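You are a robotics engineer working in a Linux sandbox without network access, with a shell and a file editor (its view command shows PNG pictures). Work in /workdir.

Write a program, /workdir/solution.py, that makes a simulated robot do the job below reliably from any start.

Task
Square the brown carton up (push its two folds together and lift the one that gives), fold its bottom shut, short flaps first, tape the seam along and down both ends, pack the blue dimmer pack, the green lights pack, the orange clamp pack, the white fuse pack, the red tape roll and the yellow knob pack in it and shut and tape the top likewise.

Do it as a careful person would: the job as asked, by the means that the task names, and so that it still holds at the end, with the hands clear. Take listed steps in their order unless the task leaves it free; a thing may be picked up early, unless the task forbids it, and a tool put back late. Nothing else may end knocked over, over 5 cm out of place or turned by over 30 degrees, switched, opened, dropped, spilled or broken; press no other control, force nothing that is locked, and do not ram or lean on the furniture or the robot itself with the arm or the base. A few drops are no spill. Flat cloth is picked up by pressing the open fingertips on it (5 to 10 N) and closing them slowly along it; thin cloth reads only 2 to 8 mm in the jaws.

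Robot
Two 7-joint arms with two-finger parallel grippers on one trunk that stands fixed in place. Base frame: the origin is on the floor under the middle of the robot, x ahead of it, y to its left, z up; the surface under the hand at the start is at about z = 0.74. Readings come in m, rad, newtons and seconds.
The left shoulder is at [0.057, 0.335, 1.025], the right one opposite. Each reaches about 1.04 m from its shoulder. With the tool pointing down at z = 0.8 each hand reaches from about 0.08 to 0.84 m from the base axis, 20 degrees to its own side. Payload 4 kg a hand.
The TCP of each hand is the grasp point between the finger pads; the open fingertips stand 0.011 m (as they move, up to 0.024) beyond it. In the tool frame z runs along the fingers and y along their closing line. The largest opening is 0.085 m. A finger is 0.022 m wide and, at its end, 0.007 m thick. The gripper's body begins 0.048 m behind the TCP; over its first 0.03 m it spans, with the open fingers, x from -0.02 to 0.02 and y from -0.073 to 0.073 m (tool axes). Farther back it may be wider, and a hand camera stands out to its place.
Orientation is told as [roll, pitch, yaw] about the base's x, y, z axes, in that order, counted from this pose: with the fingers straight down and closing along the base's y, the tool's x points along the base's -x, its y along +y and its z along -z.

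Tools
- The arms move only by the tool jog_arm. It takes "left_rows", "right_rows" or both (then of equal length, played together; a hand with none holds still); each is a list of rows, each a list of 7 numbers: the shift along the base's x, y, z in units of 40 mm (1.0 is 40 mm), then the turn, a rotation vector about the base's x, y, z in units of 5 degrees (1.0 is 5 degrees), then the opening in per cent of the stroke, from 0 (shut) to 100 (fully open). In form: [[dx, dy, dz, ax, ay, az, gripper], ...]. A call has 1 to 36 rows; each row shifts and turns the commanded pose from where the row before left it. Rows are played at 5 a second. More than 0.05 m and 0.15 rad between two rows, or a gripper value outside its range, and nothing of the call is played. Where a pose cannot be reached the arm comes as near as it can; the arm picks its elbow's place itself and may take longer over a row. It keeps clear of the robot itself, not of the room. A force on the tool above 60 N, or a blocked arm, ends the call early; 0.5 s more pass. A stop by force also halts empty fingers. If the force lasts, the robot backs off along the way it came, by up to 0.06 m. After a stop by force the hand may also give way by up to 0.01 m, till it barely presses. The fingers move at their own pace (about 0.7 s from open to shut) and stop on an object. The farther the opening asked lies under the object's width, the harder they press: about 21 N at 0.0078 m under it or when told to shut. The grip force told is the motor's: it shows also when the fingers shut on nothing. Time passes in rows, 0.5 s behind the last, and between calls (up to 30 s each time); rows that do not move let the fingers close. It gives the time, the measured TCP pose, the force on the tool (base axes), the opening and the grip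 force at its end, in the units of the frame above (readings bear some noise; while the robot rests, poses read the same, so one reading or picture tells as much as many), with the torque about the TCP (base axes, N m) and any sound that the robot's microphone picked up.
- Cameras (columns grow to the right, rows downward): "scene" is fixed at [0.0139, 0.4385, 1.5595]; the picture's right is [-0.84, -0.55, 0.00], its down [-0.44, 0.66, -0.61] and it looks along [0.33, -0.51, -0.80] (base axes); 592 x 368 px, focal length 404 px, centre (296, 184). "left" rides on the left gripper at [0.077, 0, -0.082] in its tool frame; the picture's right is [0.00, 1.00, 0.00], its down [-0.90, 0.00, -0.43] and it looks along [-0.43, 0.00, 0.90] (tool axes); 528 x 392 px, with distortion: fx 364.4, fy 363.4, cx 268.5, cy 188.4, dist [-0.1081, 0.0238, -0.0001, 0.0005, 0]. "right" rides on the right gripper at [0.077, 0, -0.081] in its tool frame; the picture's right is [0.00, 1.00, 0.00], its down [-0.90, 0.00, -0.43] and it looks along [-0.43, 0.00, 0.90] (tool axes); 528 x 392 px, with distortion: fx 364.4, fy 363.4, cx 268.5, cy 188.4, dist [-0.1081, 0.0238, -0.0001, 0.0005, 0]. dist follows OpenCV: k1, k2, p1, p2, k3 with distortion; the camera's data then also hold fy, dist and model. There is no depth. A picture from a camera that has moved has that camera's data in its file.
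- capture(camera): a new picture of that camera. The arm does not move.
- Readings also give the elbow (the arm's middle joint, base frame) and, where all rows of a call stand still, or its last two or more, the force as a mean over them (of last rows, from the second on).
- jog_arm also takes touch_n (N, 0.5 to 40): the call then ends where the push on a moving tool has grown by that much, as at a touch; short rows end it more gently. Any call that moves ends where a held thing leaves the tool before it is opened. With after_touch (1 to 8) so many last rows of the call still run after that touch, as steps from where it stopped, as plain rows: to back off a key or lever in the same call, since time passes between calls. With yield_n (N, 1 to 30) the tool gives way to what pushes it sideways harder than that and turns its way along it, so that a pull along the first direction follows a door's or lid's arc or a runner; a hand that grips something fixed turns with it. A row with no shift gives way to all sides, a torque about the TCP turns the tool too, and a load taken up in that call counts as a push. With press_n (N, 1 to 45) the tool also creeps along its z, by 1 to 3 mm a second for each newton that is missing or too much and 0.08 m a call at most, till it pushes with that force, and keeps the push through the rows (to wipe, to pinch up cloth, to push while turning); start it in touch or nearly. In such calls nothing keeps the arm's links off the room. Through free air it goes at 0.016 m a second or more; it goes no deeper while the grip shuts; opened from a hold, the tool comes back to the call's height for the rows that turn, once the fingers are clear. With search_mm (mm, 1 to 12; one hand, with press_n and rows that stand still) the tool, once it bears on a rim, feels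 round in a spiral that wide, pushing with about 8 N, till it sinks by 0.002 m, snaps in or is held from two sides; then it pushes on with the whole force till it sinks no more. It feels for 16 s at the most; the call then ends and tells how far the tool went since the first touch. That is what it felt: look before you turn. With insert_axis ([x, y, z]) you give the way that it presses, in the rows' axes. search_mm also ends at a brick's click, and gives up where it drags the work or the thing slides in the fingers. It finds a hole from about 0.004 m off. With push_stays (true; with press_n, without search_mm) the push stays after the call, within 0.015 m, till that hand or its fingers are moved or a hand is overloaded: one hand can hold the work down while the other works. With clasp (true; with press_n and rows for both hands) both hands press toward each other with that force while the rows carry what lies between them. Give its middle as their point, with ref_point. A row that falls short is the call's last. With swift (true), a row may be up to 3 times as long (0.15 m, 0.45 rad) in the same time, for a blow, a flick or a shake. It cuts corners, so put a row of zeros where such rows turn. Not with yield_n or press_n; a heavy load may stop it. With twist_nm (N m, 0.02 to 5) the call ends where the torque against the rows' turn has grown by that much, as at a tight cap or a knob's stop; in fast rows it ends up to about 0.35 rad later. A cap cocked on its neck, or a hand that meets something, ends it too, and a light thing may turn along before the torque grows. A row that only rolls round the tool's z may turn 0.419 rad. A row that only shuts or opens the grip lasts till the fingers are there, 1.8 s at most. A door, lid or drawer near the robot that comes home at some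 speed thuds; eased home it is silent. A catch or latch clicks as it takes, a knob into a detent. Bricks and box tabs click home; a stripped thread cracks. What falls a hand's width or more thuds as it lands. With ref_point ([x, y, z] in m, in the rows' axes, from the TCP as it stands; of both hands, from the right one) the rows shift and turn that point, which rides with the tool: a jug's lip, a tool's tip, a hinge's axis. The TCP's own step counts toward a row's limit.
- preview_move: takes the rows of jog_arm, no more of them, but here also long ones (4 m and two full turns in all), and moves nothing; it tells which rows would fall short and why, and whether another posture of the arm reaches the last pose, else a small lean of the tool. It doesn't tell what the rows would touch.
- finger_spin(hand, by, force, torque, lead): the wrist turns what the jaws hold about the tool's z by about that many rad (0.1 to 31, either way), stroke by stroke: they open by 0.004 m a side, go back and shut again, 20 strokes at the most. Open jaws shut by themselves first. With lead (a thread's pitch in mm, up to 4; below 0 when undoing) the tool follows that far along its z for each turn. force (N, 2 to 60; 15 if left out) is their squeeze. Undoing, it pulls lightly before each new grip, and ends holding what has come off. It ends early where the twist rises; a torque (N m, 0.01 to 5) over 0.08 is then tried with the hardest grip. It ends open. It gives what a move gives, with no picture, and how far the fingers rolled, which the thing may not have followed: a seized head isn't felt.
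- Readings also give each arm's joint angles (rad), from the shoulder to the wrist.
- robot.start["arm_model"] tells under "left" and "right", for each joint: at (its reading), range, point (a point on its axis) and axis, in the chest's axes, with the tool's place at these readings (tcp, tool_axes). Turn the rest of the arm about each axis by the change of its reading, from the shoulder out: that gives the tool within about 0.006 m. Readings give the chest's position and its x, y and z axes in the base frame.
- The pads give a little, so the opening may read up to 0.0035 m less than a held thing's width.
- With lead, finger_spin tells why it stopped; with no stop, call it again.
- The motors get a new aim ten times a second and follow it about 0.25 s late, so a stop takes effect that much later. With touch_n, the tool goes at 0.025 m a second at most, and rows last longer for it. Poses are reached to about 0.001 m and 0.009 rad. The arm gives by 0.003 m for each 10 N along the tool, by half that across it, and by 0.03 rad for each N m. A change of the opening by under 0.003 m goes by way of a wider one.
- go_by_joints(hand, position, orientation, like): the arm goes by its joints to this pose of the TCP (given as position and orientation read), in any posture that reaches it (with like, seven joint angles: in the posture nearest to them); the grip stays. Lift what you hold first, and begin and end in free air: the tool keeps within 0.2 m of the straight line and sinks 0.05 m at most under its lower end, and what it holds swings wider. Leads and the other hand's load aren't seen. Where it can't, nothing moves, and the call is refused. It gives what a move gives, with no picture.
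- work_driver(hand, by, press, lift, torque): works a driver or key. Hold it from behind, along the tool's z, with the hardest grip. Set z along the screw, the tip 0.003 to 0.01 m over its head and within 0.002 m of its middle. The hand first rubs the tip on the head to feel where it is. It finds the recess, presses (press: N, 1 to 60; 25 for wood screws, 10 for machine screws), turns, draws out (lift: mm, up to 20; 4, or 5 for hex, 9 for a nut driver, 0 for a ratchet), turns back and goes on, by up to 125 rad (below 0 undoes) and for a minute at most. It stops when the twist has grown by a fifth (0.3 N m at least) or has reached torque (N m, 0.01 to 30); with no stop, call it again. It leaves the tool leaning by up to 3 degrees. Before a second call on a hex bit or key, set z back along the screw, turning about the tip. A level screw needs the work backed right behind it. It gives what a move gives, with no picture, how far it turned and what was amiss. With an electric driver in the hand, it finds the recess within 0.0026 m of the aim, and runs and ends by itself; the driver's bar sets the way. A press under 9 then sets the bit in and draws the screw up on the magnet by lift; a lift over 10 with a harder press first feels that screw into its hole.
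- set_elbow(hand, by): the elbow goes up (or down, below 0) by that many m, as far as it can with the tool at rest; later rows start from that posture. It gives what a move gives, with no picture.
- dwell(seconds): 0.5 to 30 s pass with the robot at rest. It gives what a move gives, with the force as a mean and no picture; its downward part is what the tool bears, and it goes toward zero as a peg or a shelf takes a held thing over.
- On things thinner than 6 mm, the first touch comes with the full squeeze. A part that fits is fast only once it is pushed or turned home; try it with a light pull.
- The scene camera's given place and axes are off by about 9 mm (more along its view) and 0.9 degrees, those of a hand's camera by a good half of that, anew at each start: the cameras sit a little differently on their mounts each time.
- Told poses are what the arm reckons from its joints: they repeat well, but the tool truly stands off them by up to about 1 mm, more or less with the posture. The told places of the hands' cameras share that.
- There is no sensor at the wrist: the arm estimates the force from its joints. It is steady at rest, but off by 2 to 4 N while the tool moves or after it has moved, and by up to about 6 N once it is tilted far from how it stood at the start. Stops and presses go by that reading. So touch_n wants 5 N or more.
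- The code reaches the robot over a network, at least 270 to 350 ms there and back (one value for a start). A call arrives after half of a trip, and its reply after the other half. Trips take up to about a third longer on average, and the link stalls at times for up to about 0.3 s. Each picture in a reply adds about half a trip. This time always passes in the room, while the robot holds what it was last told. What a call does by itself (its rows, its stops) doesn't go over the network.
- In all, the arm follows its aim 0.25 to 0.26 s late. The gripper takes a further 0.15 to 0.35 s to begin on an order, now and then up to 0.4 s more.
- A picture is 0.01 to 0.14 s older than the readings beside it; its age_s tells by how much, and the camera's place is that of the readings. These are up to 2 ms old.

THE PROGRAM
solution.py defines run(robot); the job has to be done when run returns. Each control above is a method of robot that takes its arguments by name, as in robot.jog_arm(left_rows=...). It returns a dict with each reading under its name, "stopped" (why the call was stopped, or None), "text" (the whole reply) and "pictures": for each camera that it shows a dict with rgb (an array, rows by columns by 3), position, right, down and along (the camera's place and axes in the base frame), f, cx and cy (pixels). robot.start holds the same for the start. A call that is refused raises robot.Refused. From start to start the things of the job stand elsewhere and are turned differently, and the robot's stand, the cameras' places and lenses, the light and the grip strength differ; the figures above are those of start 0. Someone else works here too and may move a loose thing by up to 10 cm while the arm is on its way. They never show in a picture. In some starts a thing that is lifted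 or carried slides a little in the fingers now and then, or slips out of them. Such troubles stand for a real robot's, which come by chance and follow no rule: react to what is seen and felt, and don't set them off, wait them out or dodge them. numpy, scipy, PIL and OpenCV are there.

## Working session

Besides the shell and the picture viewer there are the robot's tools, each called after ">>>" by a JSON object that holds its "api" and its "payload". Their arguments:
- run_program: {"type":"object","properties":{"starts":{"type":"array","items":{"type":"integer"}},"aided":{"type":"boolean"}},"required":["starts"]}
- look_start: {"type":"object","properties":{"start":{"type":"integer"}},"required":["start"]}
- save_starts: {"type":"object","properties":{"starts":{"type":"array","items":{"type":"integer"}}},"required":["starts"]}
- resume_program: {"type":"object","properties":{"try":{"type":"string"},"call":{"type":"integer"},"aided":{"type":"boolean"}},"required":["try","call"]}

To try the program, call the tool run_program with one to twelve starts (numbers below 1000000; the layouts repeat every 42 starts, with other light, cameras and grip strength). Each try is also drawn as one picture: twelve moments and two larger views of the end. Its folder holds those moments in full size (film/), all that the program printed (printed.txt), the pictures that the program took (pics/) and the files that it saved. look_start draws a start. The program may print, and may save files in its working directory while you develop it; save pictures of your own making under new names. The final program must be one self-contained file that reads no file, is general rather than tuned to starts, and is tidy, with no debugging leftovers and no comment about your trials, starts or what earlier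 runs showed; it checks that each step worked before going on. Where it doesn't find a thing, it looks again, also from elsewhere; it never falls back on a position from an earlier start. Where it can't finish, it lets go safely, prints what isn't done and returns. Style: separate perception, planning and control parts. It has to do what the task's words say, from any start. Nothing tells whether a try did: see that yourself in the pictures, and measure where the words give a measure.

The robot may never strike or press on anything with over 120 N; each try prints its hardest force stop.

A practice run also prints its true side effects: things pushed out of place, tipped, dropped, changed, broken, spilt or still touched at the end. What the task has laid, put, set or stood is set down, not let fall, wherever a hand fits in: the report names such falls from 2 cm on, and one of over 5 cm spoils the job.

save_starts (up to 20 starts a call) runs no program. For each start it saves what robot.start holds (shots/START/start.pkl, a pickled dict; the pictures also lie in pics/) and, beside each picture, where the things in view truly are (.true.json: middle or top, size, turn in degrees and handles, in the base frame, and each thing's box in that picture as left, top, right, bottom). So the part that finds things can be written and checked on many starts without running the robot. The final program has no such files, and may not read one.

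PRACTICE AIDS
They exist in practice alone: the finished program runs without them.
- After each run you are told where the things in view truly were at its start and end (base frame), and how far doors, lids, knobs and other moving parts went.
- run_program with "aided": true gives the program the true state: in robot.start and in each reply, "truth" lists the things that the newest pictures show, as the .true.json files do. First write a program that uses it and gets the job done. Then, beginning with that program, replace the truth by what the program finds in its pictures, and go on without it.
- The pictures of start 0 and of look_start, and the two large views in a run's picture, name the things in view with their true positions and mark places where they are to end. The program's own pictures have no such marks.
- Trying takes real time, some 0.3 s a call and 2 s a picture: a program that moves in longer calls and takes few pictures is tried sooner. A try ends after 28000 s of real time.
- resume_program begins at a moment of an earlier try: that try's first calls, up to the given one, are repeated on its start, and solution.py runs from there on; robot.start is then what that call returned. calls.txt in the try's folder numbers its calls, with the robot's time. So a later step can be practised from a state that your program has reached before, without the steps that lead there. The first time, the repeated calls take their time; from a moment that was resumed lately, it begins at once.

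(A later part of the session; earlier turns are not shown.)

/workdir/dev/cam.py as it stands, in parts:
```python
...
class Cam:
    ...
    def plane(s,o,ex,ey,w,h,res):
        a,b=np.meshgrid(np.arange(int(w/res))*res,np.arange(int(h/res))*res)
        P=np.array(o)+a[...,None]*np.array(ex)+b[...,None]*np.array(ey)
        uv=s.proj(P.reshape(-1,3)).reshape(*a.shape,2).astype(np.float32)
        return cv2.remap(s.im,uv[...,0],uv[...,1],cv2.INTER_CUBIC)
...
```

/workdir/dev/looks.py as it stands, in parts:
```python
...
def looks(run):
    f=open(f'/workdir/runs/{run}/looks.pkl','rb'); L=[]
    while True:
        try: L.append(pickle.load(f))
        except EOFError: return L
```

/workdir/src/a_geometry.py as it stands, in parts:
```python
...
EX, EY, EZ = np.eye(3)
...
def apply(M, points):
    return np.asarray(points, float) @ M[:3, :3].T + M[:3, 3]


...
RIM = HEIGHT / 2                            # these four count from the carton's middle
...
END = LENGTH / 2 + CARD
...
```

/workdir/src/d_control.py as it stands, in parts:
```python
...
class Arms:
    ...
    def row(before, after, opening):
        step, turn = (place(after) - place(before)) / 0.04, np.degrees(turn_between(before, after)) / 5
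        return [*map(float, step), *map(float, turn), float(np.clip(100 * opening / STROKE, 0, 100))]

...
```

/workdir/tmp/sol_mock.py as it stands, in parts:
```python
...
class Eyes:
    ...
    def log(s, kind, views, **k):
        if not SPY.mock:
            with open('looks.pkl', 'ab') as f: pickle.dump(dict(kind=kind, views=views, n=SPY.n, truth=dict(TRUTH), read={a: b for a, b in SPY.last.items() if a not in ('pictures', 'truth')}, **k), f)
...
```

```bash
cd /workdir; for n in 19 26 37; do echo "=== $n"; cut -c1-190 runs/049_start$n/out.txt | sed -n '/STEP 3/,$p' | grep -v "held thing left"; done
```

```text
=== 19
[58 155s] STEP 3 fold its bottom shut call 58
[66 180s] short L F[ 1. -5.  2.] e[ 0. -1.  0.] w0.0 R F[-0.  3.  0.] e[0. 1. 1.] w0.0
[69 185s] find TUBE [ 0.406 -0.09   0.86 ] 50 off [1. 1. 0.] 0 lbf=88 lw=88 rbf=88
[76 203s] long L F[ 1. -1.  8.] e[ 0. -1.  5.] w0.0 R F[-2. -1.  8.] e[-0. -0.  4.] w0.0
[80 214s] find BOTTOM_FOLDED [ 0.406 -0.09   0.86 ] 50 off [ 0. -1.  0.] 0 bbf=49 fbf=49 lbf=88 lw=87 rbf=88
[80 214s] STEP 4 tape its bottom call 80
[82 218s] find GUN [ 0.552 -0.576  0.769] 0 off [0. 0. 0.] 0 
[86 226s] gripped L F[ 1. -2. -2.] e[-0. -0. -0.] w85.2 R F[-0.  1. -0.] e[-0. -0.  0.] w22.1
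[86 226s] 13.0
[87 229s] swivelled L F[ 1. -1. -1.] e[-0. -0. -0.] w85.2 R F[-1.  2. -5.] e[-0. -1. -0.] w22.1
[89 232s] lifted L F[ 1. -1. -1.] e[-0. -0. -0.] w85.2 R F[-1.  0. -6.] e[-1. -1.  0.] w22.1
[89 232s] 32.5
[90 232s] in hand [-0.1943  0.0335 -0.005 ] tau 36.6 y 0.0513 0.0331
[92 236s] find BOTTOM_FOLDED [ 0.406 -0.09   0.86 ] 50 off [0. 0. 0.] 0 bbf=49 fbf=49 lbf=88 lw=87 rbf=88
[97 250s] in hand [-0.1949  0.0335 -0.0053] tau 36.5 y 0.051 0.0337
[98 254s] straddled L F[ 1.  1. 16.] e[ 1. -0. 10.] w72.0 R F[-3.  0. -3.] e[-0.  0.  0.] w22.1
[100 258s] lag 0.0102 0.0
[100 258s] far L F[ 2. -0. 16.] e[ 1. -1. 10.] w72.0 R F[ 2.  4. -4.] e[2. 2. 1.] w22.1
[101 264s] half L F[ 2.  0. 15.] e[ 1. -1. 10.] w72.0 R F[-0.  1.  6.] e[-1. -1.  5.] w22.1
[103 267s] elbow [0.] [0.]
[104 275s] along L F[ 3. -2. -1.] e[ 0.  1. -1.] w69.6 R F[-1. -1.  6.] e[1. 1. 2.] w22.1
[104 275s] elbow [0.1937] [0.0315]
[107 282s] steadied L F[-0.  1. 21.] e[ 0. -3. 13.] w40.1 R F[-2. -2.  4.] e[1. 0. 2.] w22.1
[108 282s] in hand [-0.1942  0.0335 -0.005 ] tau 35.8 y 0.0526 0.0333
[110 287s] lag 0.0048 0.0
[110 287s] near L F[-0. -3. 20.] e[ 0. -4. 12.] w42.5 R F[-7. -5. -4.] e[-2. -1. -0.] w22.3
[111 289s] leg L F[ 2. -3. 20.] e[ 0. -4. 12.] w42.5 R F[-6. -5. -3.] e[-1. -1.  0.] w22.3
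  [112] TEXT ['heard: snap']
[112 292s] cut L F[ 2. -1. 20.] e[ 0. -4. 12.] w42.5 R F[-9. -9.  0.] e[-4. -2.  2.] w22.8
[112 292s] ['rip', 'rip', 'rip', 'rip', 'rip', 'rip', 'rip', 'rip', 'rip', 'snap']
[114 296s] ['rip', 'rip', 'rip', 'rip', 'rip', 'rip', 'rip', 'rip', 'rip', 'snap']
[117 304s] in hand [-0.1952  0.0335 -0.0059] tau 34.9 y 0.05 0.0341
[122 316s] find BOTTOM_TAPED [ 0.406 -0.091  0.86 ] 50 off [-1. -1.  0.] 0 bbf=90 fbf=90 lbf=90 lw=88 rbf=90
[124 320s]   plan tape check_tape 0.2s cost 2.5 [('l', '2.5', 1, 1, 1)]
[128 329s] STEP 5 turn it over call 128
[128 329s]   spot turn_over 3.8s [ 0.38  -0.095] -5 0.0 [0.2 0.4]
[128 329s]   plan turn_over carry 1.6s cost 6.3 [('l', '2.2', 0, 1, 2), ('r', '4.1', 1, 1, 1)]
[128 329s]   plan turn_over carry 1.8s cost 7.5 [('l', '2.2', 0, 1, 2), ('r', '5.3', 1, 1, 1)]
[128 329s]   plan turn_over carry 1.9s cost 5.9 [('l', '2.2', 0, 1, 2), ('r', '3.7', 1, 1, 1)]
[139 366s] clasped L F[-7.  7.  2.] e[-4.  3. -1.] w60.5 R F[ 6. -6. -0.] e[ 5. -5.  0.] w60.7
[141 379s] landed L F[-2. 12.  3.] e[2. 5. 0.] w61.2 R F[ -1. -12.   4.] e[ 1. -6. -0.] w61.9
[145 384s] find OPEN [ 0.38  -0.145  0.792] -5 off [ 0. -0. -2.] -0 bbf=90 fbf=90 lbf=90 lw=88 rbf=90
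[145 384s]   spot station 4.2s [ 0.36  -0.145] 65 0.0 [0.  0.2 0.  0.  0.  0.  0. ]
[145 384s]   plan turn_over swing_to 5.5s cost 5.2 [('r', '4.9', 1, 0, 1)]
[149 406s] pinched L F[ 0. -1. -1.] e[-0.  1.  1.] w3.6 R F[-0. -1.  0.] e[-1.  0.  1.] w60.0
[153 416s] find OPEN [ 0.41  -0.15   0.792] 37 off [-11.  -6.   0.] -13 bbf=90 fbf=90 lbf=90 lw=88 rbf=90
[153 416s]   plan turn_over swing_to 5.0s cost 100.0 []
[157 429s] pinched L F[ 1. -1. -0.] e[-0.  1. -0.] w3.6 R F[-1. -1.  0.] e[-1.  0. -0.] w60.5
[161 438s] find OPEN [ 0.41  -0.144  0.792] 41 off [-10.   1.   0.] -9 bbf=90 fbf=90 lbf=90 lw=88 rbf=90
[161 438s] STEP 6 pack the blue dimmer pack call 161
[165 446s] gripped blue dimmer pack L F[ 2. -0.  0.] e[-1. -1.  1.] w49.9 R F[-2.  0.  1.] e[-1.  0. -0.] w60.5
[168 454s] put L F[ 3. -2.  0.] e[-1. -0.  1.] w49.9 R F[-0. -0. -0.] e[-1.  0. -0.] w60.5
[171 458s] packed blue dimmer pack [-45.  -0. -25.] -0 0
[171 458s] STEP 7 pack the green lights pack call 171
[171 458s]   plan main pack 0.9s cost 100.0 []
[175 468s] gripped green lights pack L F[ 3. -2. -0.] e[-0. -0.  1.] w51.1 R F[-2.  1.  1.] e[-1.  0. -0.] w60.5
[178 474s] put L F[ 1. -1. -0.] e[ 0.  1. -0.] w51.1 R F[-2.  0. -1.] e[-1.  0. -0.] w60.5
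[181 479s] packed green lights pack [ 47.   0. -25.] -0 0
[181 479s] STEP 8 pack the orange clamp pack call 181
[181 479s]   plan main pack 0.5s cost 100.0 []
[185 489s] gripped orange clamp pack L F[ 2. -1.  2.] e[-0. -0.  0.] w42.0 R F[-2. -2.  1.] e[-1.  0. -0.] w60.5
[188 497s] put L F[ 2.  1. -0.] e[ 0.  0. -0.] w42.0 R F[-2.  0. -0.] e[-1.  0. -0.] w60.5
[191 501s] packed orange clamp pack [-60.   0.  10.] -0 0
[191 501s] STEP 9 pack the white fuse pack call 191
[195 510s] gripped white fuse pack L F[ 0. -2. -0.] e[-0.  0.  0.] w36.0 R F[-1.  2. -1.] e[-1.  0. -0.] w60.5
[198 517s] put L F[ 2. -1. -0.] e[ 0.  0. -1.] w36.0 R F[ 1.  1. -1.] e[-1.  0. -0.] w60.5
[201 520s] packed white fuse pack [3. 0. 6.] 1 0
[201 520s] STEP 10 pack the red tape roll call 201
[205 529s] gripped red tape roll L F[ 1. -1.  0.] e[ 1. -0.  1.] w54.0 R F[-0.  1. -0.] e[-1.  0. -0.] w60.5
[208 536s] put L F[ 1. -1. -2.] e[ 0. -1.  0.] w54.0 R F[-1. -1. -0.] e[-1.  0. -0.] w60.5
[211 540s] packed red tape roll [ 2. -1. 26.] 90 0
[211 540s] STEP 11 pack the yellow knob pack call 211
[215 548s] gripped yellow knob pack L F[ 1. -2. -0.] e[0. 0. 0.] w45.1 R F[-1.  0.  1.] e[-1.  0. -0.] w60.5
[218 554s] put L F[ 2. -2.  1.] e[ 0.  0. -0.] w45.1 R F[-1.  0. -1.] e[-1.  0. -0.] w60.5
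[221 558s] packed yellow knob pack [61. -0.  9.] -0 0
[221 558s] STEP 12 fold its top shut call 221
[229 578s] is_at OPEN [ 0.374 -0.125  0.792] 49 off [-36.  19.   0.] 7 bbf=90 fbf=90 lbf=90 lw=88 rbf=90
[231 582s] find OPEN [ 0.374 -0.125  0.792] 49 off [-36.  19.   0.] 7 bbf=90 fbf=90 lbf=90 lw=88 rbf=90
[235 595s] short L F[4. 0. 3.] e[-1. -1.  2.] w0.0 R F[-3.  2.  8.] e[0. 2. 4.] w0.0
[239 609s] is_at OPEN [ 0.378 -0.13   0.792] 52 off [ 3. -5.  0.] 3 bbf=90 btf=-4 fbf=90 lbf=90 ltf=61 lw=88 rbf=90 rtf=61
[241 615s] find OPEN [ 0.378 -0.13   0.792] 52 off [ 3. -5.  0.] 3 bbf=90 btf=-4 fbf=90 lbf=90 ltf=61 lw=88 rbf=90 rtf=61
[244 623s] kept L F[ 2. -4.  4.] e[ 1. -0.  2.] w85.7 R F[-1. -0. -1.] e[ 0.  1. -0.] w85.2
[248 639s] long L F[0. 1. 7.] e[ 1. -1.  4.] w0.0 R F[-2. -3.  7.] e[ 0. -0.  4.] w0.0
[252 653s] find TOP_FOLDED [ 0.377 -0.13   0.792] 52 off [-1.  0.  0.] 0 bbf=90 btf=52 fbf=90 ftf=47 lbf=90 ltf=88 lw=88 rbf=90 rtf=89
[252 653s] STEP 13 tape its top call 252
[254 657s] find GUN [ 0.546 -0.576  0.769] 0 off [-5.  0.  0.] 0 
[258 665s] gripped L F[-0. -0. -0.] e[ 0. -0. -0.] w85.2 R F[-0.  0.  1.] e[0. 0. 0.] w22.1
[258 665s] 13.0
[259 669s] swivelled L F[ 1. -1. -0.] e[ 0. -0. -0.] w85.2 R F[-0. -2. -5.] e[ 0. -1.  0.] w22.1
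[261 672s] lifted L F[ 2. -0.  0.] e[ 0. -0. -1.] w85.2 R F[-0.  0. -5.] e[-0. -1.  0.] w22.1
[261 672s] 33.1
[262 672s] in hand [-0.1946  0.0335 -0.0051] tau 36.7 y 0.0512 0.033
[264 674s] find TOP_FOLDED [ 0.377 -0.13   0.792] 52 off [0. 0. 0.] 0 bbf=90 btf=52 fbf=90 ftf=47 lbf=90 ltf=88 lw=88 rbf=90 rtf=89
[269 687s] in hand [-0.1944  0.0335 -0.0054] tau 36.4 y 0.0504 0.0331
[270 690s] straddled L F[-1.  2. 16.] e[ 0. -1.  9.] w72.5 R F[-2. -0. -4.] e[-0.  0. -0.] w22.1
[272 695s] lag 0.0115 0.0
[273 696s] lag 0.0091 -0.001984461321836658
[273 696s] far L F[ 0.  0. 16.] e[ 0. -1.  9.] w71.5 R F[ 1.  4. -4.] e[1. 1. 2.] w22.1
  [274] TEXT ['heard: snap, rip, rip, rip']
[274 701s] half L F[ 0. -0. 16.] e[ 0. -1.  9.] w71.5 R F[-1.  0.  4.] e[-0.  0.  3.] w22.1
[276 705s] elbow [0.2031] [0.0199]
[278 714s] along L F[ 2. -2.  0.] e[-0. -1. -0.] w69.6 R F[ 1. -1.  4.] e[ 0. -1.  2.] w22.1
[278 714s] elbow [1.112] [0.0241]
[281 721s] steadied L F[-2.  4. 23.] e[-0. -2. 12.] w40.8 R F[1. 0. 5.] e[ 0. -1.  2.] w22.1
[282 721s] in hand [-0.1939  0.0335 -0.0055] tau 36.1 y 0.0512 0.0329
[284 726s] lag 0.008 0.0
[285 727s] lag 0.0061 -0.002032708720107121
[285 727s] near L F[-0. -1. 20.] e[ 1. -4. 11.] w42.0 R F[-4. -4. -6.] e[-1. -3. -1.] w22.8
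[286 730s] leg L F[ 0. -0. 21.] e[ 1. -4. 11.] w42.0 R F[-3. -6. -4.] e[-2. -3. -0.] w22.8
  [287] TEXT ['heard: snap']
[287 732s] cut L F[ 0. -0. 21.] e[ 1. -4. 11.] w42.0 R F[-10. -12.   2.] e[-4. -4.  2.] w22.8
[287 732s] ['rip', 'snap', 'rip', 'rip', 'rip', 'rip', 'rip', 'rip', 'rip', 'rip', 'rip', 'rip', 'snap', 'rip', 'snap']
[289 737s] ['rip', 'snap', 'rip', 'rip', 'rip', 'rip', 'rip', 'rip', 'rip', 'rip', 'rip', 'rip', 'snap', 'rip', 'snap']
[292 745s] in hand [-0.2004  0.0335 -0.0062] tau 34.5 y 0.0509 0.0339
[297 758s] find TOP_TAPED [ 0.378 -0.13   0.792] 52 off [1. 0. 0.] 0 bbf=90 btf=90 fbf=90 ftf=90 lbf=90 ltf=90 lw=88 rbf=90 rtf=90
[299 762s]   plan tape check_tape 0.1s cost 100.0 []
[301 766s] STEP 14 take the hands away call 301
[303 775s] DONE
=== 26
[60 158s] STEP 3 fold its bottom shut call 60
[67 179s] short L F[-1. -3.  2.] e[-1. -0.  0.] w0.0 R F[3. 1. 1.] e[1. 0. 0.] w0.0
[70 189s] find TUBE [ 0.436 -0.097  0.86 ] 39 off [1. 1. 0.] -1 lbf=95 lw=87 rbf=96
[77 208s] long L F[-2. -0.  8.] e[ 0. -1.  5.] w0.0 R F[ 1. -2.  8.] e[-0. -0.  5.] w0.0
[84 226s] find BOTTOM_FOLDED [ 0.436 -0.098  0.86 ] 38 off [ 1. -1.  0.] -1 bbf=49 fbf=48 lbf=89 lw=87 rbf=90
[84 226s] STEP 4 tape its bottom call 84
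[86 231s] find GUN [ 0.66  -0.487  0.769] 6 off [0. 0. 0.] 0 
[90 239s] gripped L F[ 0. -2.  1.] e[-1.  0.  0.] w84.7 R F[-0.  0. -1.] e[-0.  1.  1.] w22.0
[90 239s] 8.4
[91 242s] swivelled L F[ 0. -1.  1.] e[-0.  0.  0.] w84.7 R F[ 0.  1. -5.] e[-0. -0.  1.] w22.0
[93 246s] lifted L F[ 0. -2.  1.] e[-0.  0.  0.] w84.7 R F[ 2.  0. -5.] e[-0.  0.  1.] w22.0
[93 246s] 21.8
[94 246s] in hand [-0.1958  0.0335 -0.0042] tau 38.7 y 0.0517 0.0334
[96 250s] find BOTTOM_FOLDED [ 0.436 -0.098  0.86 ] 38 off [0. 0. 0.] 0 bbf=49 fbf=48 lbf=89 lw=87 rbf=90
[101 263s] in hand [-0.1958  0.0335 -0.004 ] tau 37.9 y 0.0505 0.0335
[102 266s] straddled L F[ 1. -1. 15.] e[ 0. -0.  8.] w73.9 R F[-1.  0. -6.] e[-0.  0.  0.] w22.0
[104 271s] lag 0.0104 0.0
[104 271s] far L F[ 1. -1. 14.] e[ 0. -1.  8.] w73.9 R F[ 4.  4. -6.] e[2. 2. 2.] w22.4
[105 276s] half L F[ 0. -1. 16.] e[ 0. -0.  8.] w73.9 R F[ 0. -0.  4.] e[-0.  1.  5.] w22.0
[107 280s] elbow [0.0204] [0.0204]
[109 289s] along L F[ 1. -2.  1.] e[ 0. -1. -1.] w70.8 R F[2. 1. 3.] e[1. 1. 2.] w22.4
[109 289s] elbow [0.5935] [0.0447]
[112 296s] steadied L F[-0.  2. 23.] e[ 0. -2. 13.] w41.6 R F[ 1. -3.  3.] e[1. 1. 2.] w22.4
[113 296s] in hand [-0.1959  0.0335 -0.0045] tau 37.1 y 0.0523 0.033
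[115 302s] lag 0.0035 0.0
[116 303s] lag 0.004 0.002504369944130388
[117 304s] lag 0.0045 0.004554244172474643
[117 304s] near L F[ 1.  1. 23.] e[ 0. -3. 13.] w41.6 R F[-3. -5. -6.] e[-2.  0. -0.] w23.5
[118 306s] leg L F[ 0.  1. 23.] e[ 0. -3. 13.] w41.6 R F[-3. -5. -6.] e[-1.  0. -1.] w23.5
  [119] TEXT ['heard: snap']
[119 310s] cut L F[ 1.  1. 22.] e[ 0. -3. 13.] w41.6 R F[-12.  -9.   2.] e[-5. -0.  2.] w24.0
[119 310s] ['rip', 'rip', 'rip', 'rip', 'rip', 'rip', 'rip', 'rip', 'rip', 'rip', 'snap']
[121 314s] ['rip', 'rip', 'rip', 'rip', 'rip', 'rip', 'rip', 'rip', 'rip', 'rip', 'snap']
[124 323s] in hand [-0.1972  0.0335 -0.0041] tau 36.9 y 0.0507 0.0339
[129 335s] find BOTTOM_TAPED [ 0.436 -0.096  0.86 ] 38 off [-1.  1.  0.] 0 bbf=90 fbf=90 lbf=90 lw=87 rbf=90
[133 342s] STEP 5 turn it over call 133
[133 342s]   spot turn_over 3.6s [ 0.48 -0.17] -5 0.0 [0.4 0.2]
[133 342s]   plan turn_over carry 1.9s cost 6.1 [('l', '5.0', 0, 1, 2), ('r', '1.1', 5, 0, 1)]
[133 342s]   plan turn_over carry 1.9s cost 6.1 [('l', '5.0', 1, 1, 2), ('r', '1.1', 5, 0, 1)]
[133 342s]   plan turn_over carry 1.7s cost 8.1 [('l', '6.9', 0, 0, 1), ('r', '1.2', 6, 0, 1)]
[145 378s] clasped L F[-8.  9.  3.] e[-3.  3. -1.] w61.2 R F[ 6. -9. -1.] e[ 3. -6.  0.] w60.7
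[147 391s] landed L F[-2. 12.  1.] e[1. 5. 0.] w61.6 R F[  0. -10.   0.] e[ 0. -7.  1.] w60.7
[151 399s] find OPEN [ 0.459 -0.17   0.792] -5 off [-1. -1. -2.] -0 bbf=90 fbf=90 lbf=90 lw=87 rbf=90
[151 399s]   spot station 3.6s [ 0.48  -0.095] 30 0.0 [0.  0.  0.2 0.  0.  0.  0. ]
[155 417s] pinched L F[-2.  2. -3.] e[-0. -1. -2.] w60.1 R F[ 4.  2. -2.] e[1. 1. 0.] w3.5
[159 429s] find OPEN [ 0.46  -0.094  0.792] 40 off [-1.  1.  0.] -0 bbf=90 fbf=90 ftf=26 lbf=90 lw=87 rbf=90
[159 429s] STEP 6 pack the blue dimmer pack call 159
[159 429s]   plan main pack 0.3s cost 100.0 []
[159 429s]   plan main pack 0.0s cost 100.0 []
[167 459s] gripped blue dimmer pack L F[ 1. -2.  2.] e[-0.  0. -0.] w49.9 R F[ 1.  3. -1.] e[0. 0. 0.] w84.7
  [170] TEXT ['stopped in row 8 (left hand): the force on the tool passed its limit at 79 N (the readings are from after the stop); the commanded pose is now the mea']
[170 468s] FAILED (Trouble('an arm was stopped: stopped in row 8 (left hand): the force on the tool passed its limit at 79 N (the readings are from after the stop); the commanded pose is now
=== 37
[55 155s] STEP 3 fold its bottom shut call 55
[62 176s] short L F[-2. -2.  0.] e[-1. -0.  0.] w0.0 R F[ 3.  3. -0.] e[-0.  0.  0.] w0.0
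[65 182s] find TUBE [ 0.389 -0.246  0.86 ] 45 off [2. 2. 0.] -1 lbf=86 lw=88 rbf=90
[69 194s] long L F[ 0. -1.  7.] e[ 0. -1.  6.] w0.0 R F[-1.  1.  7.] e[-1.  1.  4.] w0.0
[73 207s] find BOTTOM_FOLDED [ 0.388 -0.246  0.86 ] 45 off [-1. -1.  0.] 0 bbf=49 fbf=47 lbf=88 lw=88 rbf=90
[73 207s] STEP 4 tape its bottom call 73
[75 211s] find GUN [ 0.602 -0.724  0.769] 0 off [0. 1. 0.] 0 
[79 219s] gripped L F[0. 2. 0.] e[-1. -0.  0.] w85.1 R F[-3.  1. -0.] e[-0. -0.  0.] w22.1
[79 219s] 12.8
[80 222s] swivelled L F[ 1.  2. -0.] e[-1. -0.  0.] w85.1 R F[-0. -0. -8.] e[ 0. -0. -0.] w22.1
[82 226s] lifted L F[ 1.  1. -1.] e[-1. -0.  0.] w85.1 R F[-0.  0. -6.] e[-0. -1.  0.] w22.1
[82 226s] 32.2
[83 226s] in hand [-0.1943  0.0335 -0.0055] tau 36.7 y 0.0512 0.0332
[85 228s] find BOTTOM_FOLDED [ 0.388 -0.246  0.86 ] 45 off [0. 0. 0.] 0 bbf=49 fbf=47 lbf=88 lw=88 rbf=90
[90 241s] in hand [-0.1939  0.0335 -0.0051] tau 37.2 y 0.0505 0.0337
[91 244s] straddled L F[ 1.  2. 17.] e[ 1.  0. 11.] w71.6 R F[ 2.  0. -6.] e[-0.  0.  0.] w22.1
[93 249s] lag 0.0107 0.0
[93 249s] far L F[ 2.  2. 16.] e[ 1.  0. 11.] w71.6 R F[ 4.  5. -4.] e[2. 2. 2.] w22.1
[94 254s] half L F[ 2.  2. 16.] e[ 1.  0. 11.] w71.6 R F[ 2. -0.  4.] e[0. 1. 4.] w22.1
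[96 258s] elbow [0.] [0.]
[97 265s] along L F[1. 2. 0.] e[-0. -0. -1.] w70.3 R F[2. 1. 3.] e[1. 0. 3.] w22.1
[97 265s] elbow [0.0997] [0.0675]
[100 272s] steadied L F[ 0.  1. 18.] e[ 0. -2. 12.] w41.9 R F[2. 0. 2.] e[ 2. -0.  3.] w22.1
[101 272s] in hand [-0.1943  0.0335 -0.0052] tau 36.8 y 0.0519 0.0334
[103 278s] lag 0.005 0.0
[103 278s] near L F[ 1.  2. 18.] e[ 0. -2. 12.] w41.9 R F[-2. -2. -5.] e[-1. -2. -0.] w22.4
[104 280s] leg L F[ 1.  2. 18.] e[ 0. -2. 12.] w41.9 R F[-5. -1. -5.] e[-1. -2. -0.] w22.4
  [105] TEXT ['heard: snap']
[105 283s] cut L F[ 2.  2. 18.] e[ 1. -2. 12.] w41.9 R F[-6. -7. -2.] e[-2. -2.  1.] w22.4
[105 283s] ['rip', 'rip', 'rip', 'rip', 'rip', 'rip', 'rip', 'rip', 'rip', 'rip', 'snap']
[107 287s] ['rip', 'rip', 'rip', 'rip', 'rip', 'rip', 'rip', 'rip', 'rip', 'rip', 'snap']
[110 295s] in hand [-0.1946  0.0335 -0.0067] tau 35.7 y 0.0482 0.032
[115 308s] find BOTTOM_TAPED [ 0.389 -0.246  0.86 ] 45 off [1. 0. 0.] 0 bbf=90 fbf=90 lbf=90 lw=89 rbf=90
[117 312s]   plan tape check_tape 0.0s cost 100.0 []
[119 317s] STEP 5 turn it over call 119
[119 317s]   spot turn_over 5.5s [ 0.43  -0.245] -5 0.0 [0.3 0.4]
[119 317s]   plan turn_over carry 2.4s cost 5.3 [('l', '3.1', 4, 1, 2), ('r', '2.2', 5, 1, 1)]
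[129 353s] clasped L F[-10.  15.   4.] e[-4.  3. -0.] w61.1 R F[ 11. -11.  -2.] e[ 5. -6. -0.] w61.1
[132 367s] landed L F[-1. 14. 15.] e[2. 5. 9.] w62.0 R F[-1. -9. 21.] e[ 2. -6.  9.] w62.7
[136 372s] find OPEN [ 0.427 -0.246  0.792] -5 off [-3. -1. -2.] -0 bbf=90 fbf=90 lbf=90 lw=89 rbf=90
[136 372s]   spot station 6.1s [ 0.43  -0.295] 35 0.0 [0.  0.2 0.2 0.3 0.  0.  0.3]
[140 390s] pinched L F[1. 1. 0.] e[ 0. -0. -0.] w85.1 R F[ 0. -1. -0.] e[ 0. -0.  0.] w3.6
[144 400s] find OPEN [ 0.45  -0.27   0.792] 35 off [-1. -1.  0.] 0 bbf=90 fbf=90 lbf=90 lw=89 rbf=90
[144 400s] STEP 6 pack the blue dimmer pack call 144
[144 400s]   plan main pack 0.0s cost 100.0 []
[144 400s]   plan main pack 0.4s cost 100.0 []
[146 412s]   plan main pack 0.0s cost 100.0 []
[150 422s] gripped blue dimmer pack L F[ 2.  2. -1.] e[ 0. -0.  0.] w85.1 R F[-0. -0. -1.] e[ 0. -0.  0.] w50.2
[153 430s] put L F[ 1.  1. -1.] e[ 0. -0.  0.] w85.1 R F[ 2. -0. -2.] e[0. 1. 0.] w50.2
[156 434s] packed blue dimmer pack [-43.   0. -25.] -0 0
[156 434s] STEP 7 pack the green lights pack call 156
[156 434s]   plan main pack 0.0s cost 100.0 []
[160 442s] gripped green lights pack L F[ 1.  1. -1.] e[ 0. -0.  0.] w85.1 R F[-1. -1. -1.] e[-0. -0. -0.] w51.2
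[163 450s] put L F[1. 0. 0.] e[ 0. -0.  0.] w85.1 R F[-1.  1. -3.] e[-1.  0. -1.] w51.2
[166 454s] packed green lights pack [ 46.  -0. -25.] -0 0
[166 454s] STEP 8 pack the orange clamp pack call 166
[166 454s]   plan main pack 0.0s cost 100.0 []
[170 463s] gripped orange clamp pack L F[-0.  2. -2.] e[ 0. -0.  0.] w85.1 R F[ 0.  2. -5.] e[ 0. -0.  0.] w41.9
[173 470s] put L F[ 0.  1. -0.] e[ 0. -0.  0.] w85.1 R F[ 0.  0. -3.] e[ 1. -0. -0.] w41.9
[176 473s] packed orange clamp pack [-59.  -1.  10.] -0 0
[176 473s] STEP 9 pack the white fuse pack call 176
[176 473s]   plan main pack 0.0s cost 100.0 []
[180 482s] gripped white fuse pack L F[ 1.  1. -1.] e[ 0. -0.  0.] w85.1 R F[-2. -0.  1.] e[-0.  0.  1.] w36.0
[183 489s] put L F[ 2. -0. -1.] e[ 0. -0.  0.] w85.1 R F[ 0.  1. -2.] e[-0.  1. -0.] w36.0
[186 493s] packed white fuse pack [3. 1. 6.] -0 0
[186 493s] STEP 10 pack the red tape roll call 186
[186 493s]   plan main pack 0.0s cost 100.0 []
[190 502s] gripped red tape roll L F[ 2. -0. -1.] e[ 0. -0.  0.] w85.1 R F[ 0.  1. -3.] e[-0. -1.  0.] w54.1
[193 508s] put L F[ 2.  1. -2.] e[ 0. -0.  0.] w85.1 R F[-2.  1. -2.] e[-0. -0. -0.] w54.1
[196 512s] packed red tape roll [ 3. -0. 26.] 90 0
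[196 512s] STEP 11 pack the yellow knob pack call 196
[196 512s]   plan main pack 0.0s cost 100.0 []
[200 520s] gripped yellow knob pack L F[ 1. -0. -1.] e[ 0. -0.  0.] w85.1 R F[ 1.  0. -3.] e[0. 0. 0.] w45.2
[203 529s] put L F[ 1.  0. -2.] e[ 0. -0.  0.] w85.1 R F[-2.  2. -4.] e[ 0. -0. -1.] w45.2
[206 533s] packed yellow knob pack [62. -0.  9.] 90 0
[206 533s] STEP 12 fold its top shut call 206
[211 552s] short L F[ 4. -1.  4.] e[ 1. -3.  6.] w0.0 R F[-3.  5.  8.] e[0. 2. 4.] w0.0
[219 575s] is_at OPEN [ 0.448 -0.27   0.792] 41 off [-1.  1.  0.] 6 bbf=90 btf=-5 fbf=90 ftf=-4 lbf=90 ltf=61 lw=89 rbf=90 rtf=58
[221 578s] find OPEN [ 0.448 -0.27   0.792] 41 off [-1.  1.  0.] 6 bbf=90 btf=-5 fbf=90 ftf=-4 lbf=90 ltf=61 lw=89 rbf=90 rtf=58
[224 583s] kept L F[0. 1. 3.] e[ 1. -1.  1.] w85.5 R F[ 1.  0. -2.] e[ 1.  1. -1.] w85.1
[228 600s] long L F[0. 2. 8.] e[ 1. -2.  6.] w0.0 R F[ 3. -2.  5.] e[-0. -0.  4.] w0.0
[232 612s] find TOP_FOLDED [ 0.449 -0.27   0.792] 41 off [ 1. -1.  0.] 0 bbf=90 btf=51 fbf=90 ftf=45 lbf=90 ltf=88 lw=89 rbf=90 rtf=88
[232 612s] STEP 13 tape its top call 232
[234 616s] find GUN [ 0.598 -0.726  0.769] 0 off [-4. -1.  0.] 0 
[238 624s] gripped L F[ 1.  1. -1.] e[0. 0. 0.] w85.1 R F[-1.  0. -3.] e[ 0. -0. -0.] w22.1
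[238 624s] 12.6
[239 628s] swivelled L F[-0. -0.  0.] e[ 0. -0.  0.] w85.1 R F[ 1.  1. -7.] e[-0. -0. -0.] w22.1
[241 632s] lifted L F[ 0. -0. -0.] e[ 0. -0.  0.] w85.1 R F[-0.  2. -8.] e[-0. -0.  0.] w22.1
[241 632s] 31.2
[242 632s] in hand [-0.1946  0.0335 -0.0051] tau 36.6 y 0.0508 0.0331
[244 637s] find TOP_FOLDED [ 0.449 -0.27   0.792] 41 off [0. 0. 0.] 0 bbf=90 btf=51 fbf=90 ftf=45 lbf=90 ltf=88 lw=89 rbf=90 rtf=88
[250 653s] in hand [-0.1945  0.0335 -0.0058] tau 36.5 y 0.0504 0.0329
[251 656s] straddled L F[ 0.  1. 14.] e[ 1. -2. 10.] w71.9 R F[ 0.  1. -6.] e[-0. -0. -1.] w22.1
[253 661s] lag 0.0103 0.0
[253 661s] far L F[-0.  2. 14.] e[ 1. -2. 10.] w71.9 R F[ 3.  4. -7.] e[1. 2. 0.] w22.1
  [254] TEXT ['heard: snap, rip, rip, rip']
[254 666s] half L F[ 1.  2. 13.] e[ 1. -1. 10.] w71.9 R F[2. 0. 3.] e[-1.  1.  3.] w22.1
[256 670s] elbow [0.] [0.]
[257 677s] along L F[ 1.  1. -0.] e[-1.  1. -4.] w70.3 R F[1. 3. 1.] e[ 1. -0.  2.] w22.1
[257 677s] elbow [0.] [0.]
[259 682s] steadied L F[-3.  7. 18.] e[-1. -1. 12.] w40.9 R F[2. 3. 2.] e[ 0. -0.  3.] w22.1
[260 682s] in hand [-0.1939  0.0335 -0.0052] tau 36.4 y 0.0521 0.0338
[262 688s] lag 0.0059 0.0
[262 688s] near L F[-2.  7. 17.] e[-1. -2. 12.] w40.9 R F[-4. -3. -6.] e[-2. -2. -0.] w22.4
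[263 690s] leg L F[-3.  7. 17.] e[-1. -2. 12.] w40.9 R F[-3. -3. -5.] e[-2. -2. -0.] w22.4
  [264] TEXT ['heard: snap']
[264 693s] cut L F[-2.  5. 16.] e[-0. -1. 12.] w40.3 R F[-7. -5. -5.] e[-2. -3.  0.] w22.4
[264 693s] ['rip', 'snap', 'rip', 'rip', 'rip', 'rip', 'rip', 'rip', 'rip', 'rip', 'rip', 'rip', 'snap', 'rip', 'snap']
[266 697s] ['rip', 'snap', 'rip', 'rip', 'rip', 'rip', 'rip', 'rip', 'rip', 'rip', 'rip', 'rip', 'snap', 'rip', 'snap']
[269 704s] in hand [-0.1947  0.0335 -0.006 ] tau 35.9 y 0.0496 0.0338
[274 718s] find TOP_TAPED [ 0.45  -0.27   0.792] 41 off [1. 0. 0.] -0 bbf=90 btf=90 fbf=90 ftf=90 lbf=90 ltf=90 lw=89 rbf=90 rtf=90
[276 721s]   plan tape check_tape 0.0s cost 100.0 []
[278 726s] STEP 14 take the hands away call 278
[282 740s] DONE
```

```bash
cd /workdir && cat > dev/pics.py <<'E'
"""map look records to picture files"""
import glob,os,sys
sys.path.insert(0,'/workdir/dev'); from looks import looks
def files(run):
    """call number -> picture file, by order"""
    calls=[l.split() for l in open(f'/workdir/runs/{run}/calls.txt') if l[0].isdigit()]
    caps=[int(c[0]) for c in calls if c[-1]=='capture']
    F=[f for f in sorted(glob.glob(f'/workdir/runs/{run}/pics/*.png'),key=lambda f:int(os.path.basename(f).split('_')[0])) if not os.path.basename(f).startswith('000')]
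    return caps,F
if __name__=='__main__':
    caps,F=files(sys.argv[1]); print(len(caps),len(F)); m=dict(zip(caps,F))
    for d in looks(sys.argv[1]): print(d['n'],d['kind'],d.get('thing'),[os.path.basename(m.get(n,'?')) for n,c in d['views']],d['views'])
E
python3 dev/pics.py 049_start19 | tail -22; head -5 runs/049_start19/calls.txt; cat runs/049_start19/pics/$(ls runs/049_start19/pics | grep json | tail -1); ls runs/049_start19/film
```

```text
207 held red tape roll ['246_left.png'] [(207, 'left')]
211 packed red tape roll ['250_left.png'] [(211, 'left')]
213 is_at yellow knob pack ['252_left.png'] [(213, 'left')]
217 held yellow knob pack ['256_left.png'] [(217, 'left')]
221 packed yellow knob pack ['261_left.png'] [(221, 'left')]
229 is_at OPEN ['268_left.png', '269_right.png'] [(228, 'left'), (229, 'right')]
231 find OPEN ['271_left.png'] [(231, 'left')]
234 is_at OPEN ['273_left.png', '274_right.png'] [(233, 'left'), (234, 'right')]
239 is_at OPEN ['280_left.png'] [(239, 'left')]
241 find OPEN ['282_left.png'] [(241, 'left')]
243 is_at OPEN ['284_left.png'] [(243, 'left')]
252 find TOP_FOLDED ['294_left.png'] [(252, 'left')]
254 find GUN ['296_right.png'] [(254, 'right')]
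256 is_at GUN ['298_right.png'] [(256, 'right')]
262 grip None ['305_right.png'] [(262, 'right')]
264 find TOP_FOLDED ['307_left.png'] [(264, 'left')]
269 grip None ['312_right.png'] [(269, 'right')]
282 grip None ['326_right.png'] [(282, 'right')]
292 grip None ['337_right.png'] [(292, 'right')]
297 find TOP_TAPED ['342_left.png'] [(297, 'left')]
299 tape None ['344_left.png'] [(299, 'left')]
301 tape None ['346_right.png'] [(301, 'right')]
1 2.5 s jog_arm
2 5.9 s go_by_joints
3 9.4 s go_by_joints
4 10.5 s jog_arm
5 10.8 s capture
{"position": [0.2189, -0.3329, 1.0068], "right": [-0.7901, 0.6129, -0.0014], "down": [0.3937, 0.5091, 0.7654], "along": [0.4698, 0.6042, -0.6436], "f": 364.4, "cx": 268.5, "cy": 188.4, "fy": 363.4, "dist": [-0.1081, 0.0238, -0.0001, 0.0005, 0], "model": "radial", "age_s": 0.104}00_0s.png
01_18s.png
02_50s.png
03_110s.png
04_141s.png
05_180s.png
06_226s.png
07_289s.png
08_365s.png
09_529s.png
10_661s.png
11_775s.png
```

```bash
cd /workdir && python3 dev/pics.py 049_start19 | grep "tape None\|TAPED"; python3 dev/pics.py 049_start37 | grep "tape None\|TAPED"; cat tmp/mont.py; P=runs/049_start19/pics; python3 tmp/mont.py tmp/m.png 3 1 $P/342_left.png $P/344_left.png $P/346_right.png $P/312_right.png $P/326_right.png runs/049_start19/film/11_775s.png
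```

```text
122 find BOTTOM_TAPED ['152_left.png'] [(122, 'left')]
124 tape None ['154_left.png'] [(124, 'left')]
128 tape None ['159_right.png'] [(128, 'right')]
138 is_at BOTTOM_TAPED ['169_left.png', '170_right.png'] [(137, 'left'), (138, 'right')]
297 find TOP_TAPED ['342_left.png'] [(297, 'left')]
299 tape None ['344_left.png'] [(299, 'left')]
301 tape None ['346_right.png'] [(301, 'right')]
115 find BOTTOM_TAPED ['143_left.png'] [(115, 'left')]
117 tape None ['145_left.png'] [(117, 'left')]
119 tape None ['147_right.png'] [(119, 'right')]
128 is_at BOTTOM_TAPED ['156_left.png', '157_right.png'] [(127, 'left'), (128, 'right')]
274 find TOP_TAPED ['317_left.png'] [(274, 'left')]
276 tape None ['319_left.png'] [(276, 'left')]
278 tape None ['321_right.png'] [(278, 'right')]
import sys,cv2,numpy as np
# usage: mont.py out cols scale files...
out,cols,sc=sys.argv[1],int(sys.argv[2]),float(sys.argv[3])
ims=[]
for f in sys.argv[4:]:
    im=cv2.imread(f); im=cv2.resize(im,None,fx=sc,fy=sc,interpolation=cv2.INTER_CUBIC if sc>1 else cv2.INTER_AREA)
    cv2.putText(im,f.split('/')[-1][:-4],(4,16),0,0.55,(0,255,255),1,cv2.LINE_AA); ims.append(im)
H=max(i.shape[0] for i in ims);W=max(i.shape[1] for i in ims)
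ims=[cv2.copyMakeBorder(i,0,H-i.shape[0],0,W-i.shape[1],0) for i in ims]
while len(ims)%cols: ims.append(np.zeros_like(ims[0]))
cv2.imwrite(out,np.vstack([np.hstack(ims[i:i+cols]) for i in range(0,len(ims),cols)]))
```

View /workdir/tmp/m.png

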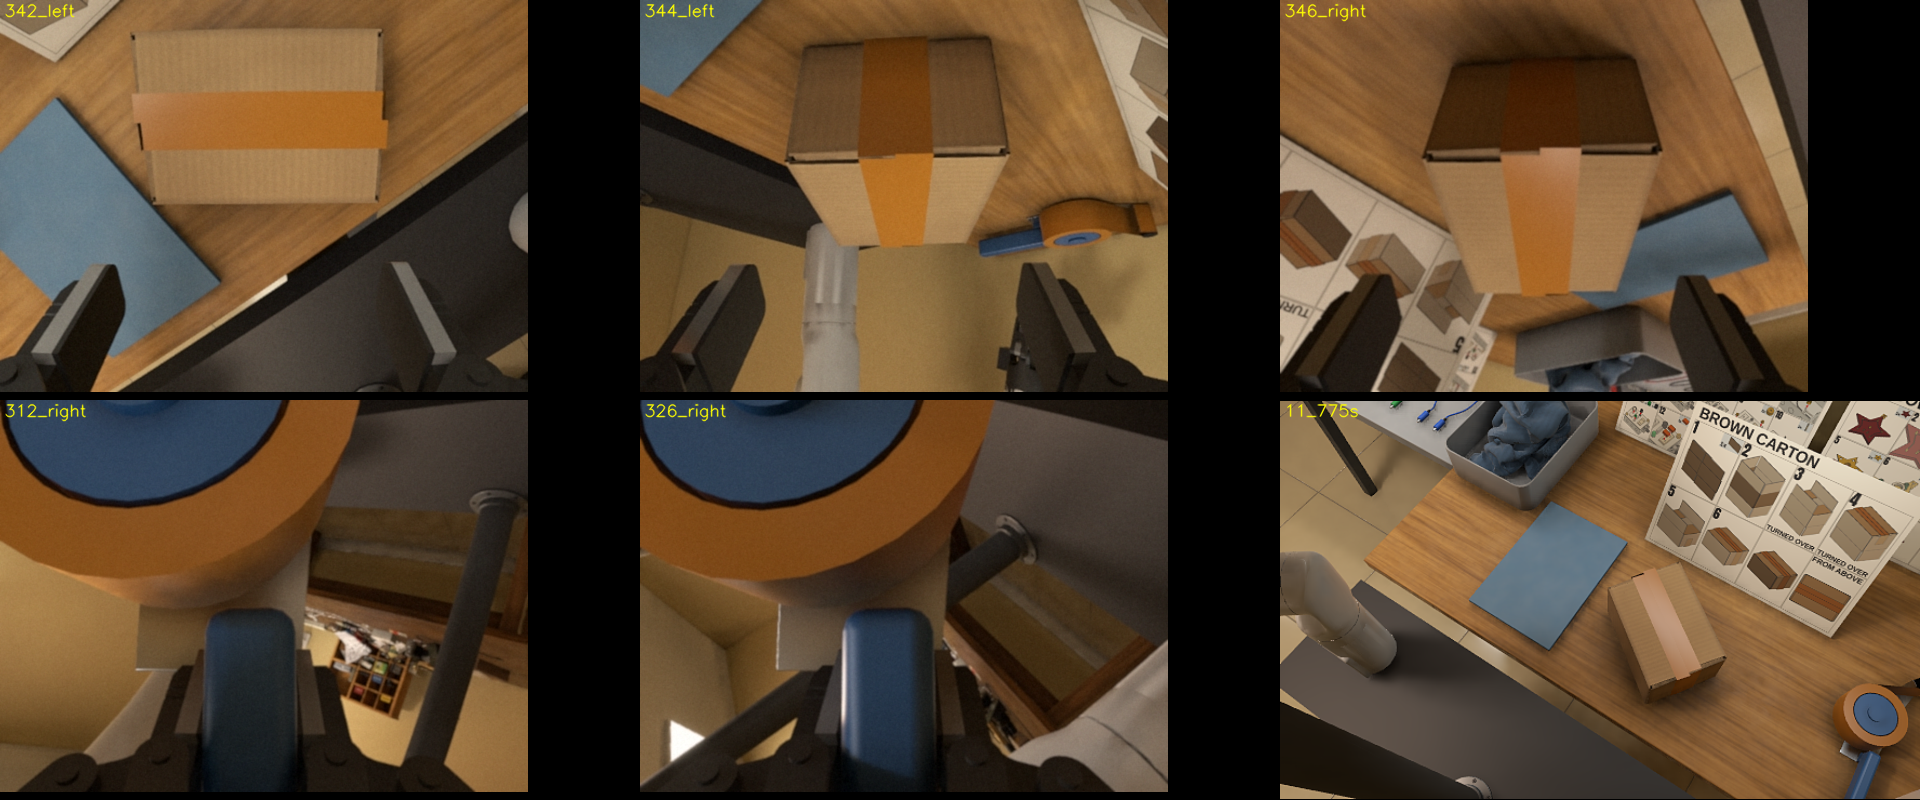

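```bash
cd /workdir && python3 - <<'E'
import cv2,numpy as np,sys
sys.path.insert(0,'dev'); from cam import Cam; from looks import looks
exec(open('src/a_geometry.py').read())
out=[]
for run,pairs in (('049_start19',((124,'154_left',1),(128,'159_right',-1),(299,'344_left',1),(301,'346_right',-1))),('049_start37',((117,'145_left',1),(119,'147_right',-1),(276,'319_left',1),(278,'321_right',-1)))):
    L={d['n']:d for d in looks(run) if d['kind']=='tape'}; row=[]
    for n,f,e in pairs:
        B=L[n]['near']; c=Cam(f'runs/{run}/pics/{f}.png')
        im=c.plane(apply(B,(e*END,-0.08,RIM+0.012)),B[:3,1],-EZ,0.16,0.13,0.0004).astype(float)
        im=np.clip(im*150/np.median(im[100:250,60:340,2]),0,255).astype(np.uint8); row.append(im)
    out.append(np.hstack(row))
cv2.imwrite('tmp/m.png',np.vstack(out))
E
grep -n "snap" runs/049_start19/log.txt | wc -l; ls start0/pics; grep -o '"[a-z_ ]*tape[a-z_ ]*"' -r runs/049_start19/pics/*.json shots/0/pics/*.true.json | sort | uniq -c | head; cat runs/049_start19/printed.txt | head
```

```text
4
000_left.json
000_left.png
000_right.json
000_right.png
000_scene.json
000_scene.png
      1 shots/0/pics/000_left.true.json:"red tape roll"
      1 shots/0/pics/000_right.true.json:"red tape roll"
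      1 shots/0/pics/000_scene.true.json:"red tape roll"
```

View /workdir/tmp/m.png

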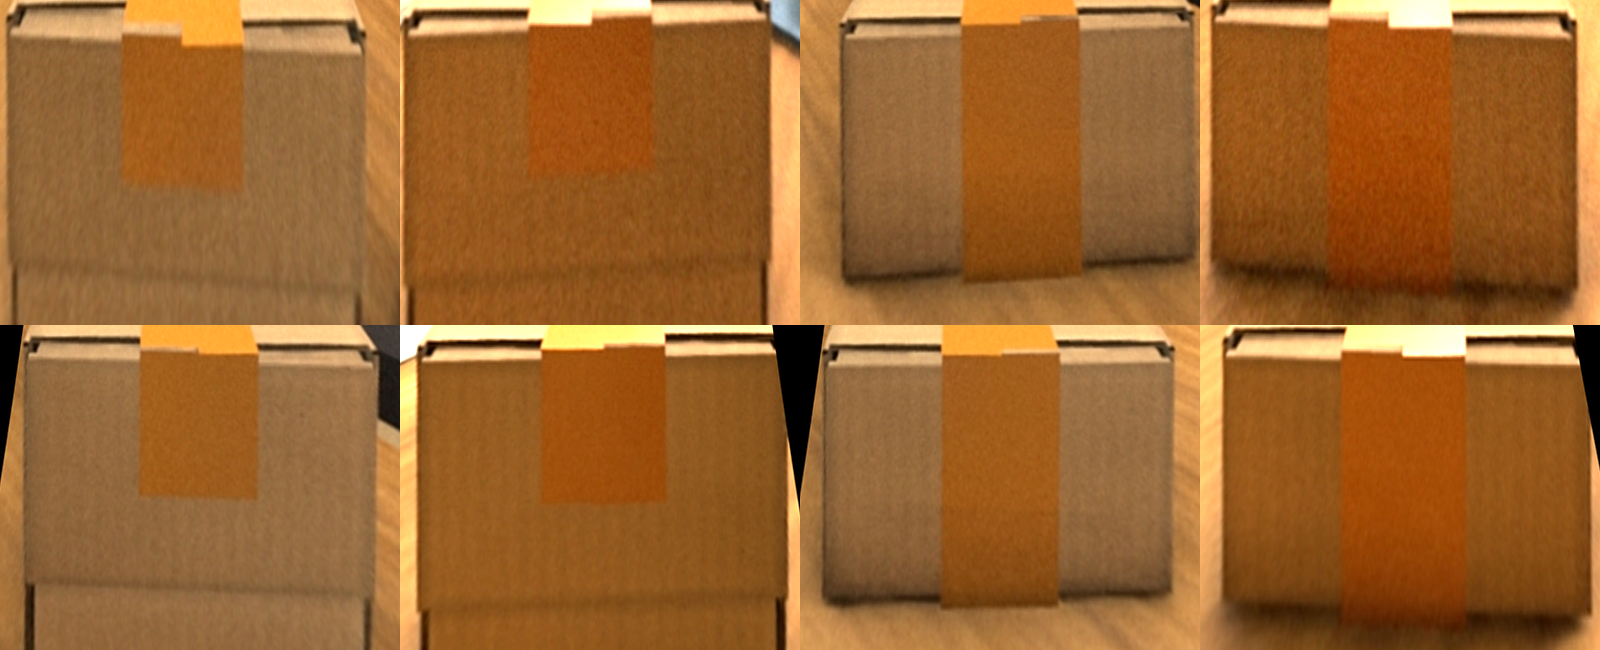

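```bash
cd /workdir && python3 - <<'E'
import numpy as np
for r in ('049_start19','049_start37'):
    L=[eval(l.replace('array','').replace('np.float64','')) for l in open(f'/workdir/runs/{r}/log.txt')]
    for n,name,k,rd in L:
        s={a:b for a,b in rd.items() if 'rip' in str(b) or 'snap' in str(b) or 'thud' in str(b) or 'click' in str(b)}
        if s: print(r,n,name,len(k.get('right_rows',[])),s,np.round(rd['right_position'],3))
E
```

```text
049_start19 101 jog_arm 21 {'heard': 'rip, rip, rip'} [ 0.434 -0.049  1.122]
049_start19 104 jog_arm 32 {'heard': 'rip, rip, rip'} [ 0.261 -0.257  1.063]
049_start19 109 jog_arm 13 {'heard': 'rip'} [ 0.237 -0.285  1.042]
049_start19 110 jog_arm 3 {'heard': 'rip'} [ 0.245 -0.274  1.042]
049_start19 111 jog_arm 7 {'heard': 'rip'} [ 0.246 -0.274  1.005]
049_start19 112 jog_arm 11 {'heard': 'snap'} [ 0.276 -0.236  1.041]
049_start19 272 jog_arm 5 {'heard': 'rip'} [ 0.449 -0.029  0.984]
049_start19 274 jog_arm 21 {'heard': 'snap, rip, rip, rip'} [ 0.403 -0.087  1.053]
049_start19 278 jog_arm 32 {'heard': 'rip, rip, rip, rip'} [ 0.237 -0.304  0.995]
049_start19 283 jog_arm 13 {'heard': 'rip'} [ 0.214 -0.333  0.975]
049_start19 284 jog_arm 3 {'heard': 'rip'} [ 0.223 -0.322  0.974]
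049_start19 286 jog_arm 7 {'heard': 'rip, snap, rip'} [ 0.222 -0.323  0.936]
049_start19 287 jog_arm 11 {'heard': 'snap'} [ 0.25  -0.284  0.974]
049_start37 94 jog_arm 21 {'heard': 'rip, rip, rip'} [ 0.42  -0.207  1.121]
049_start37 97 jog_arm 32 {'heard': 'rip, rip, rip, rip'} [ 0.227 -0.398  1.064]
049_start37 99 jog_arm 0 {'heard': 'rip'} [ 0.227 -0.399  1.064]
049_start37 103 jog_arm 3 {'heard': 'rip'} [ 0.21  -0.415  1.042]
049_start37 104 jog_arm 7 {'heard': 'rip'} [ 0.211 -0.415  1.004]
049_start37 105 jog_arm 11 {'heard': 'snap'} [ 0.246 -0.379  1.04 ]
049_start37 253 jog_arm 5 {'heard': 'rip'} [ 0.538 -0.184  0.984]
049_start37 254 jog_arm 21 {'heard': 'snap, rip, rip, rip'} [ 0.482 -0.233  1.052]
049_start37 257 jog_arm 32 {'heard': 'rip, rip, rip, rip'} [ 0.279 -0.414  0.995]
049_start37 261 jog_arm 13 {'heard': 'rip'} [ 0.252 -0.438  0.974]
049_start37 262 jog_arm 3 {'heard': 'rip'} [ 0.262 -0.429  0.974]
049_start37 263 jog_arm 7 {'heard': 'rip, snap, rip'} [ 0.262 -0.428  0.936]
049_start37 264 jog_arm 11 {'heard': 'snap'} [ 0.299 -0.395  0.972]
```

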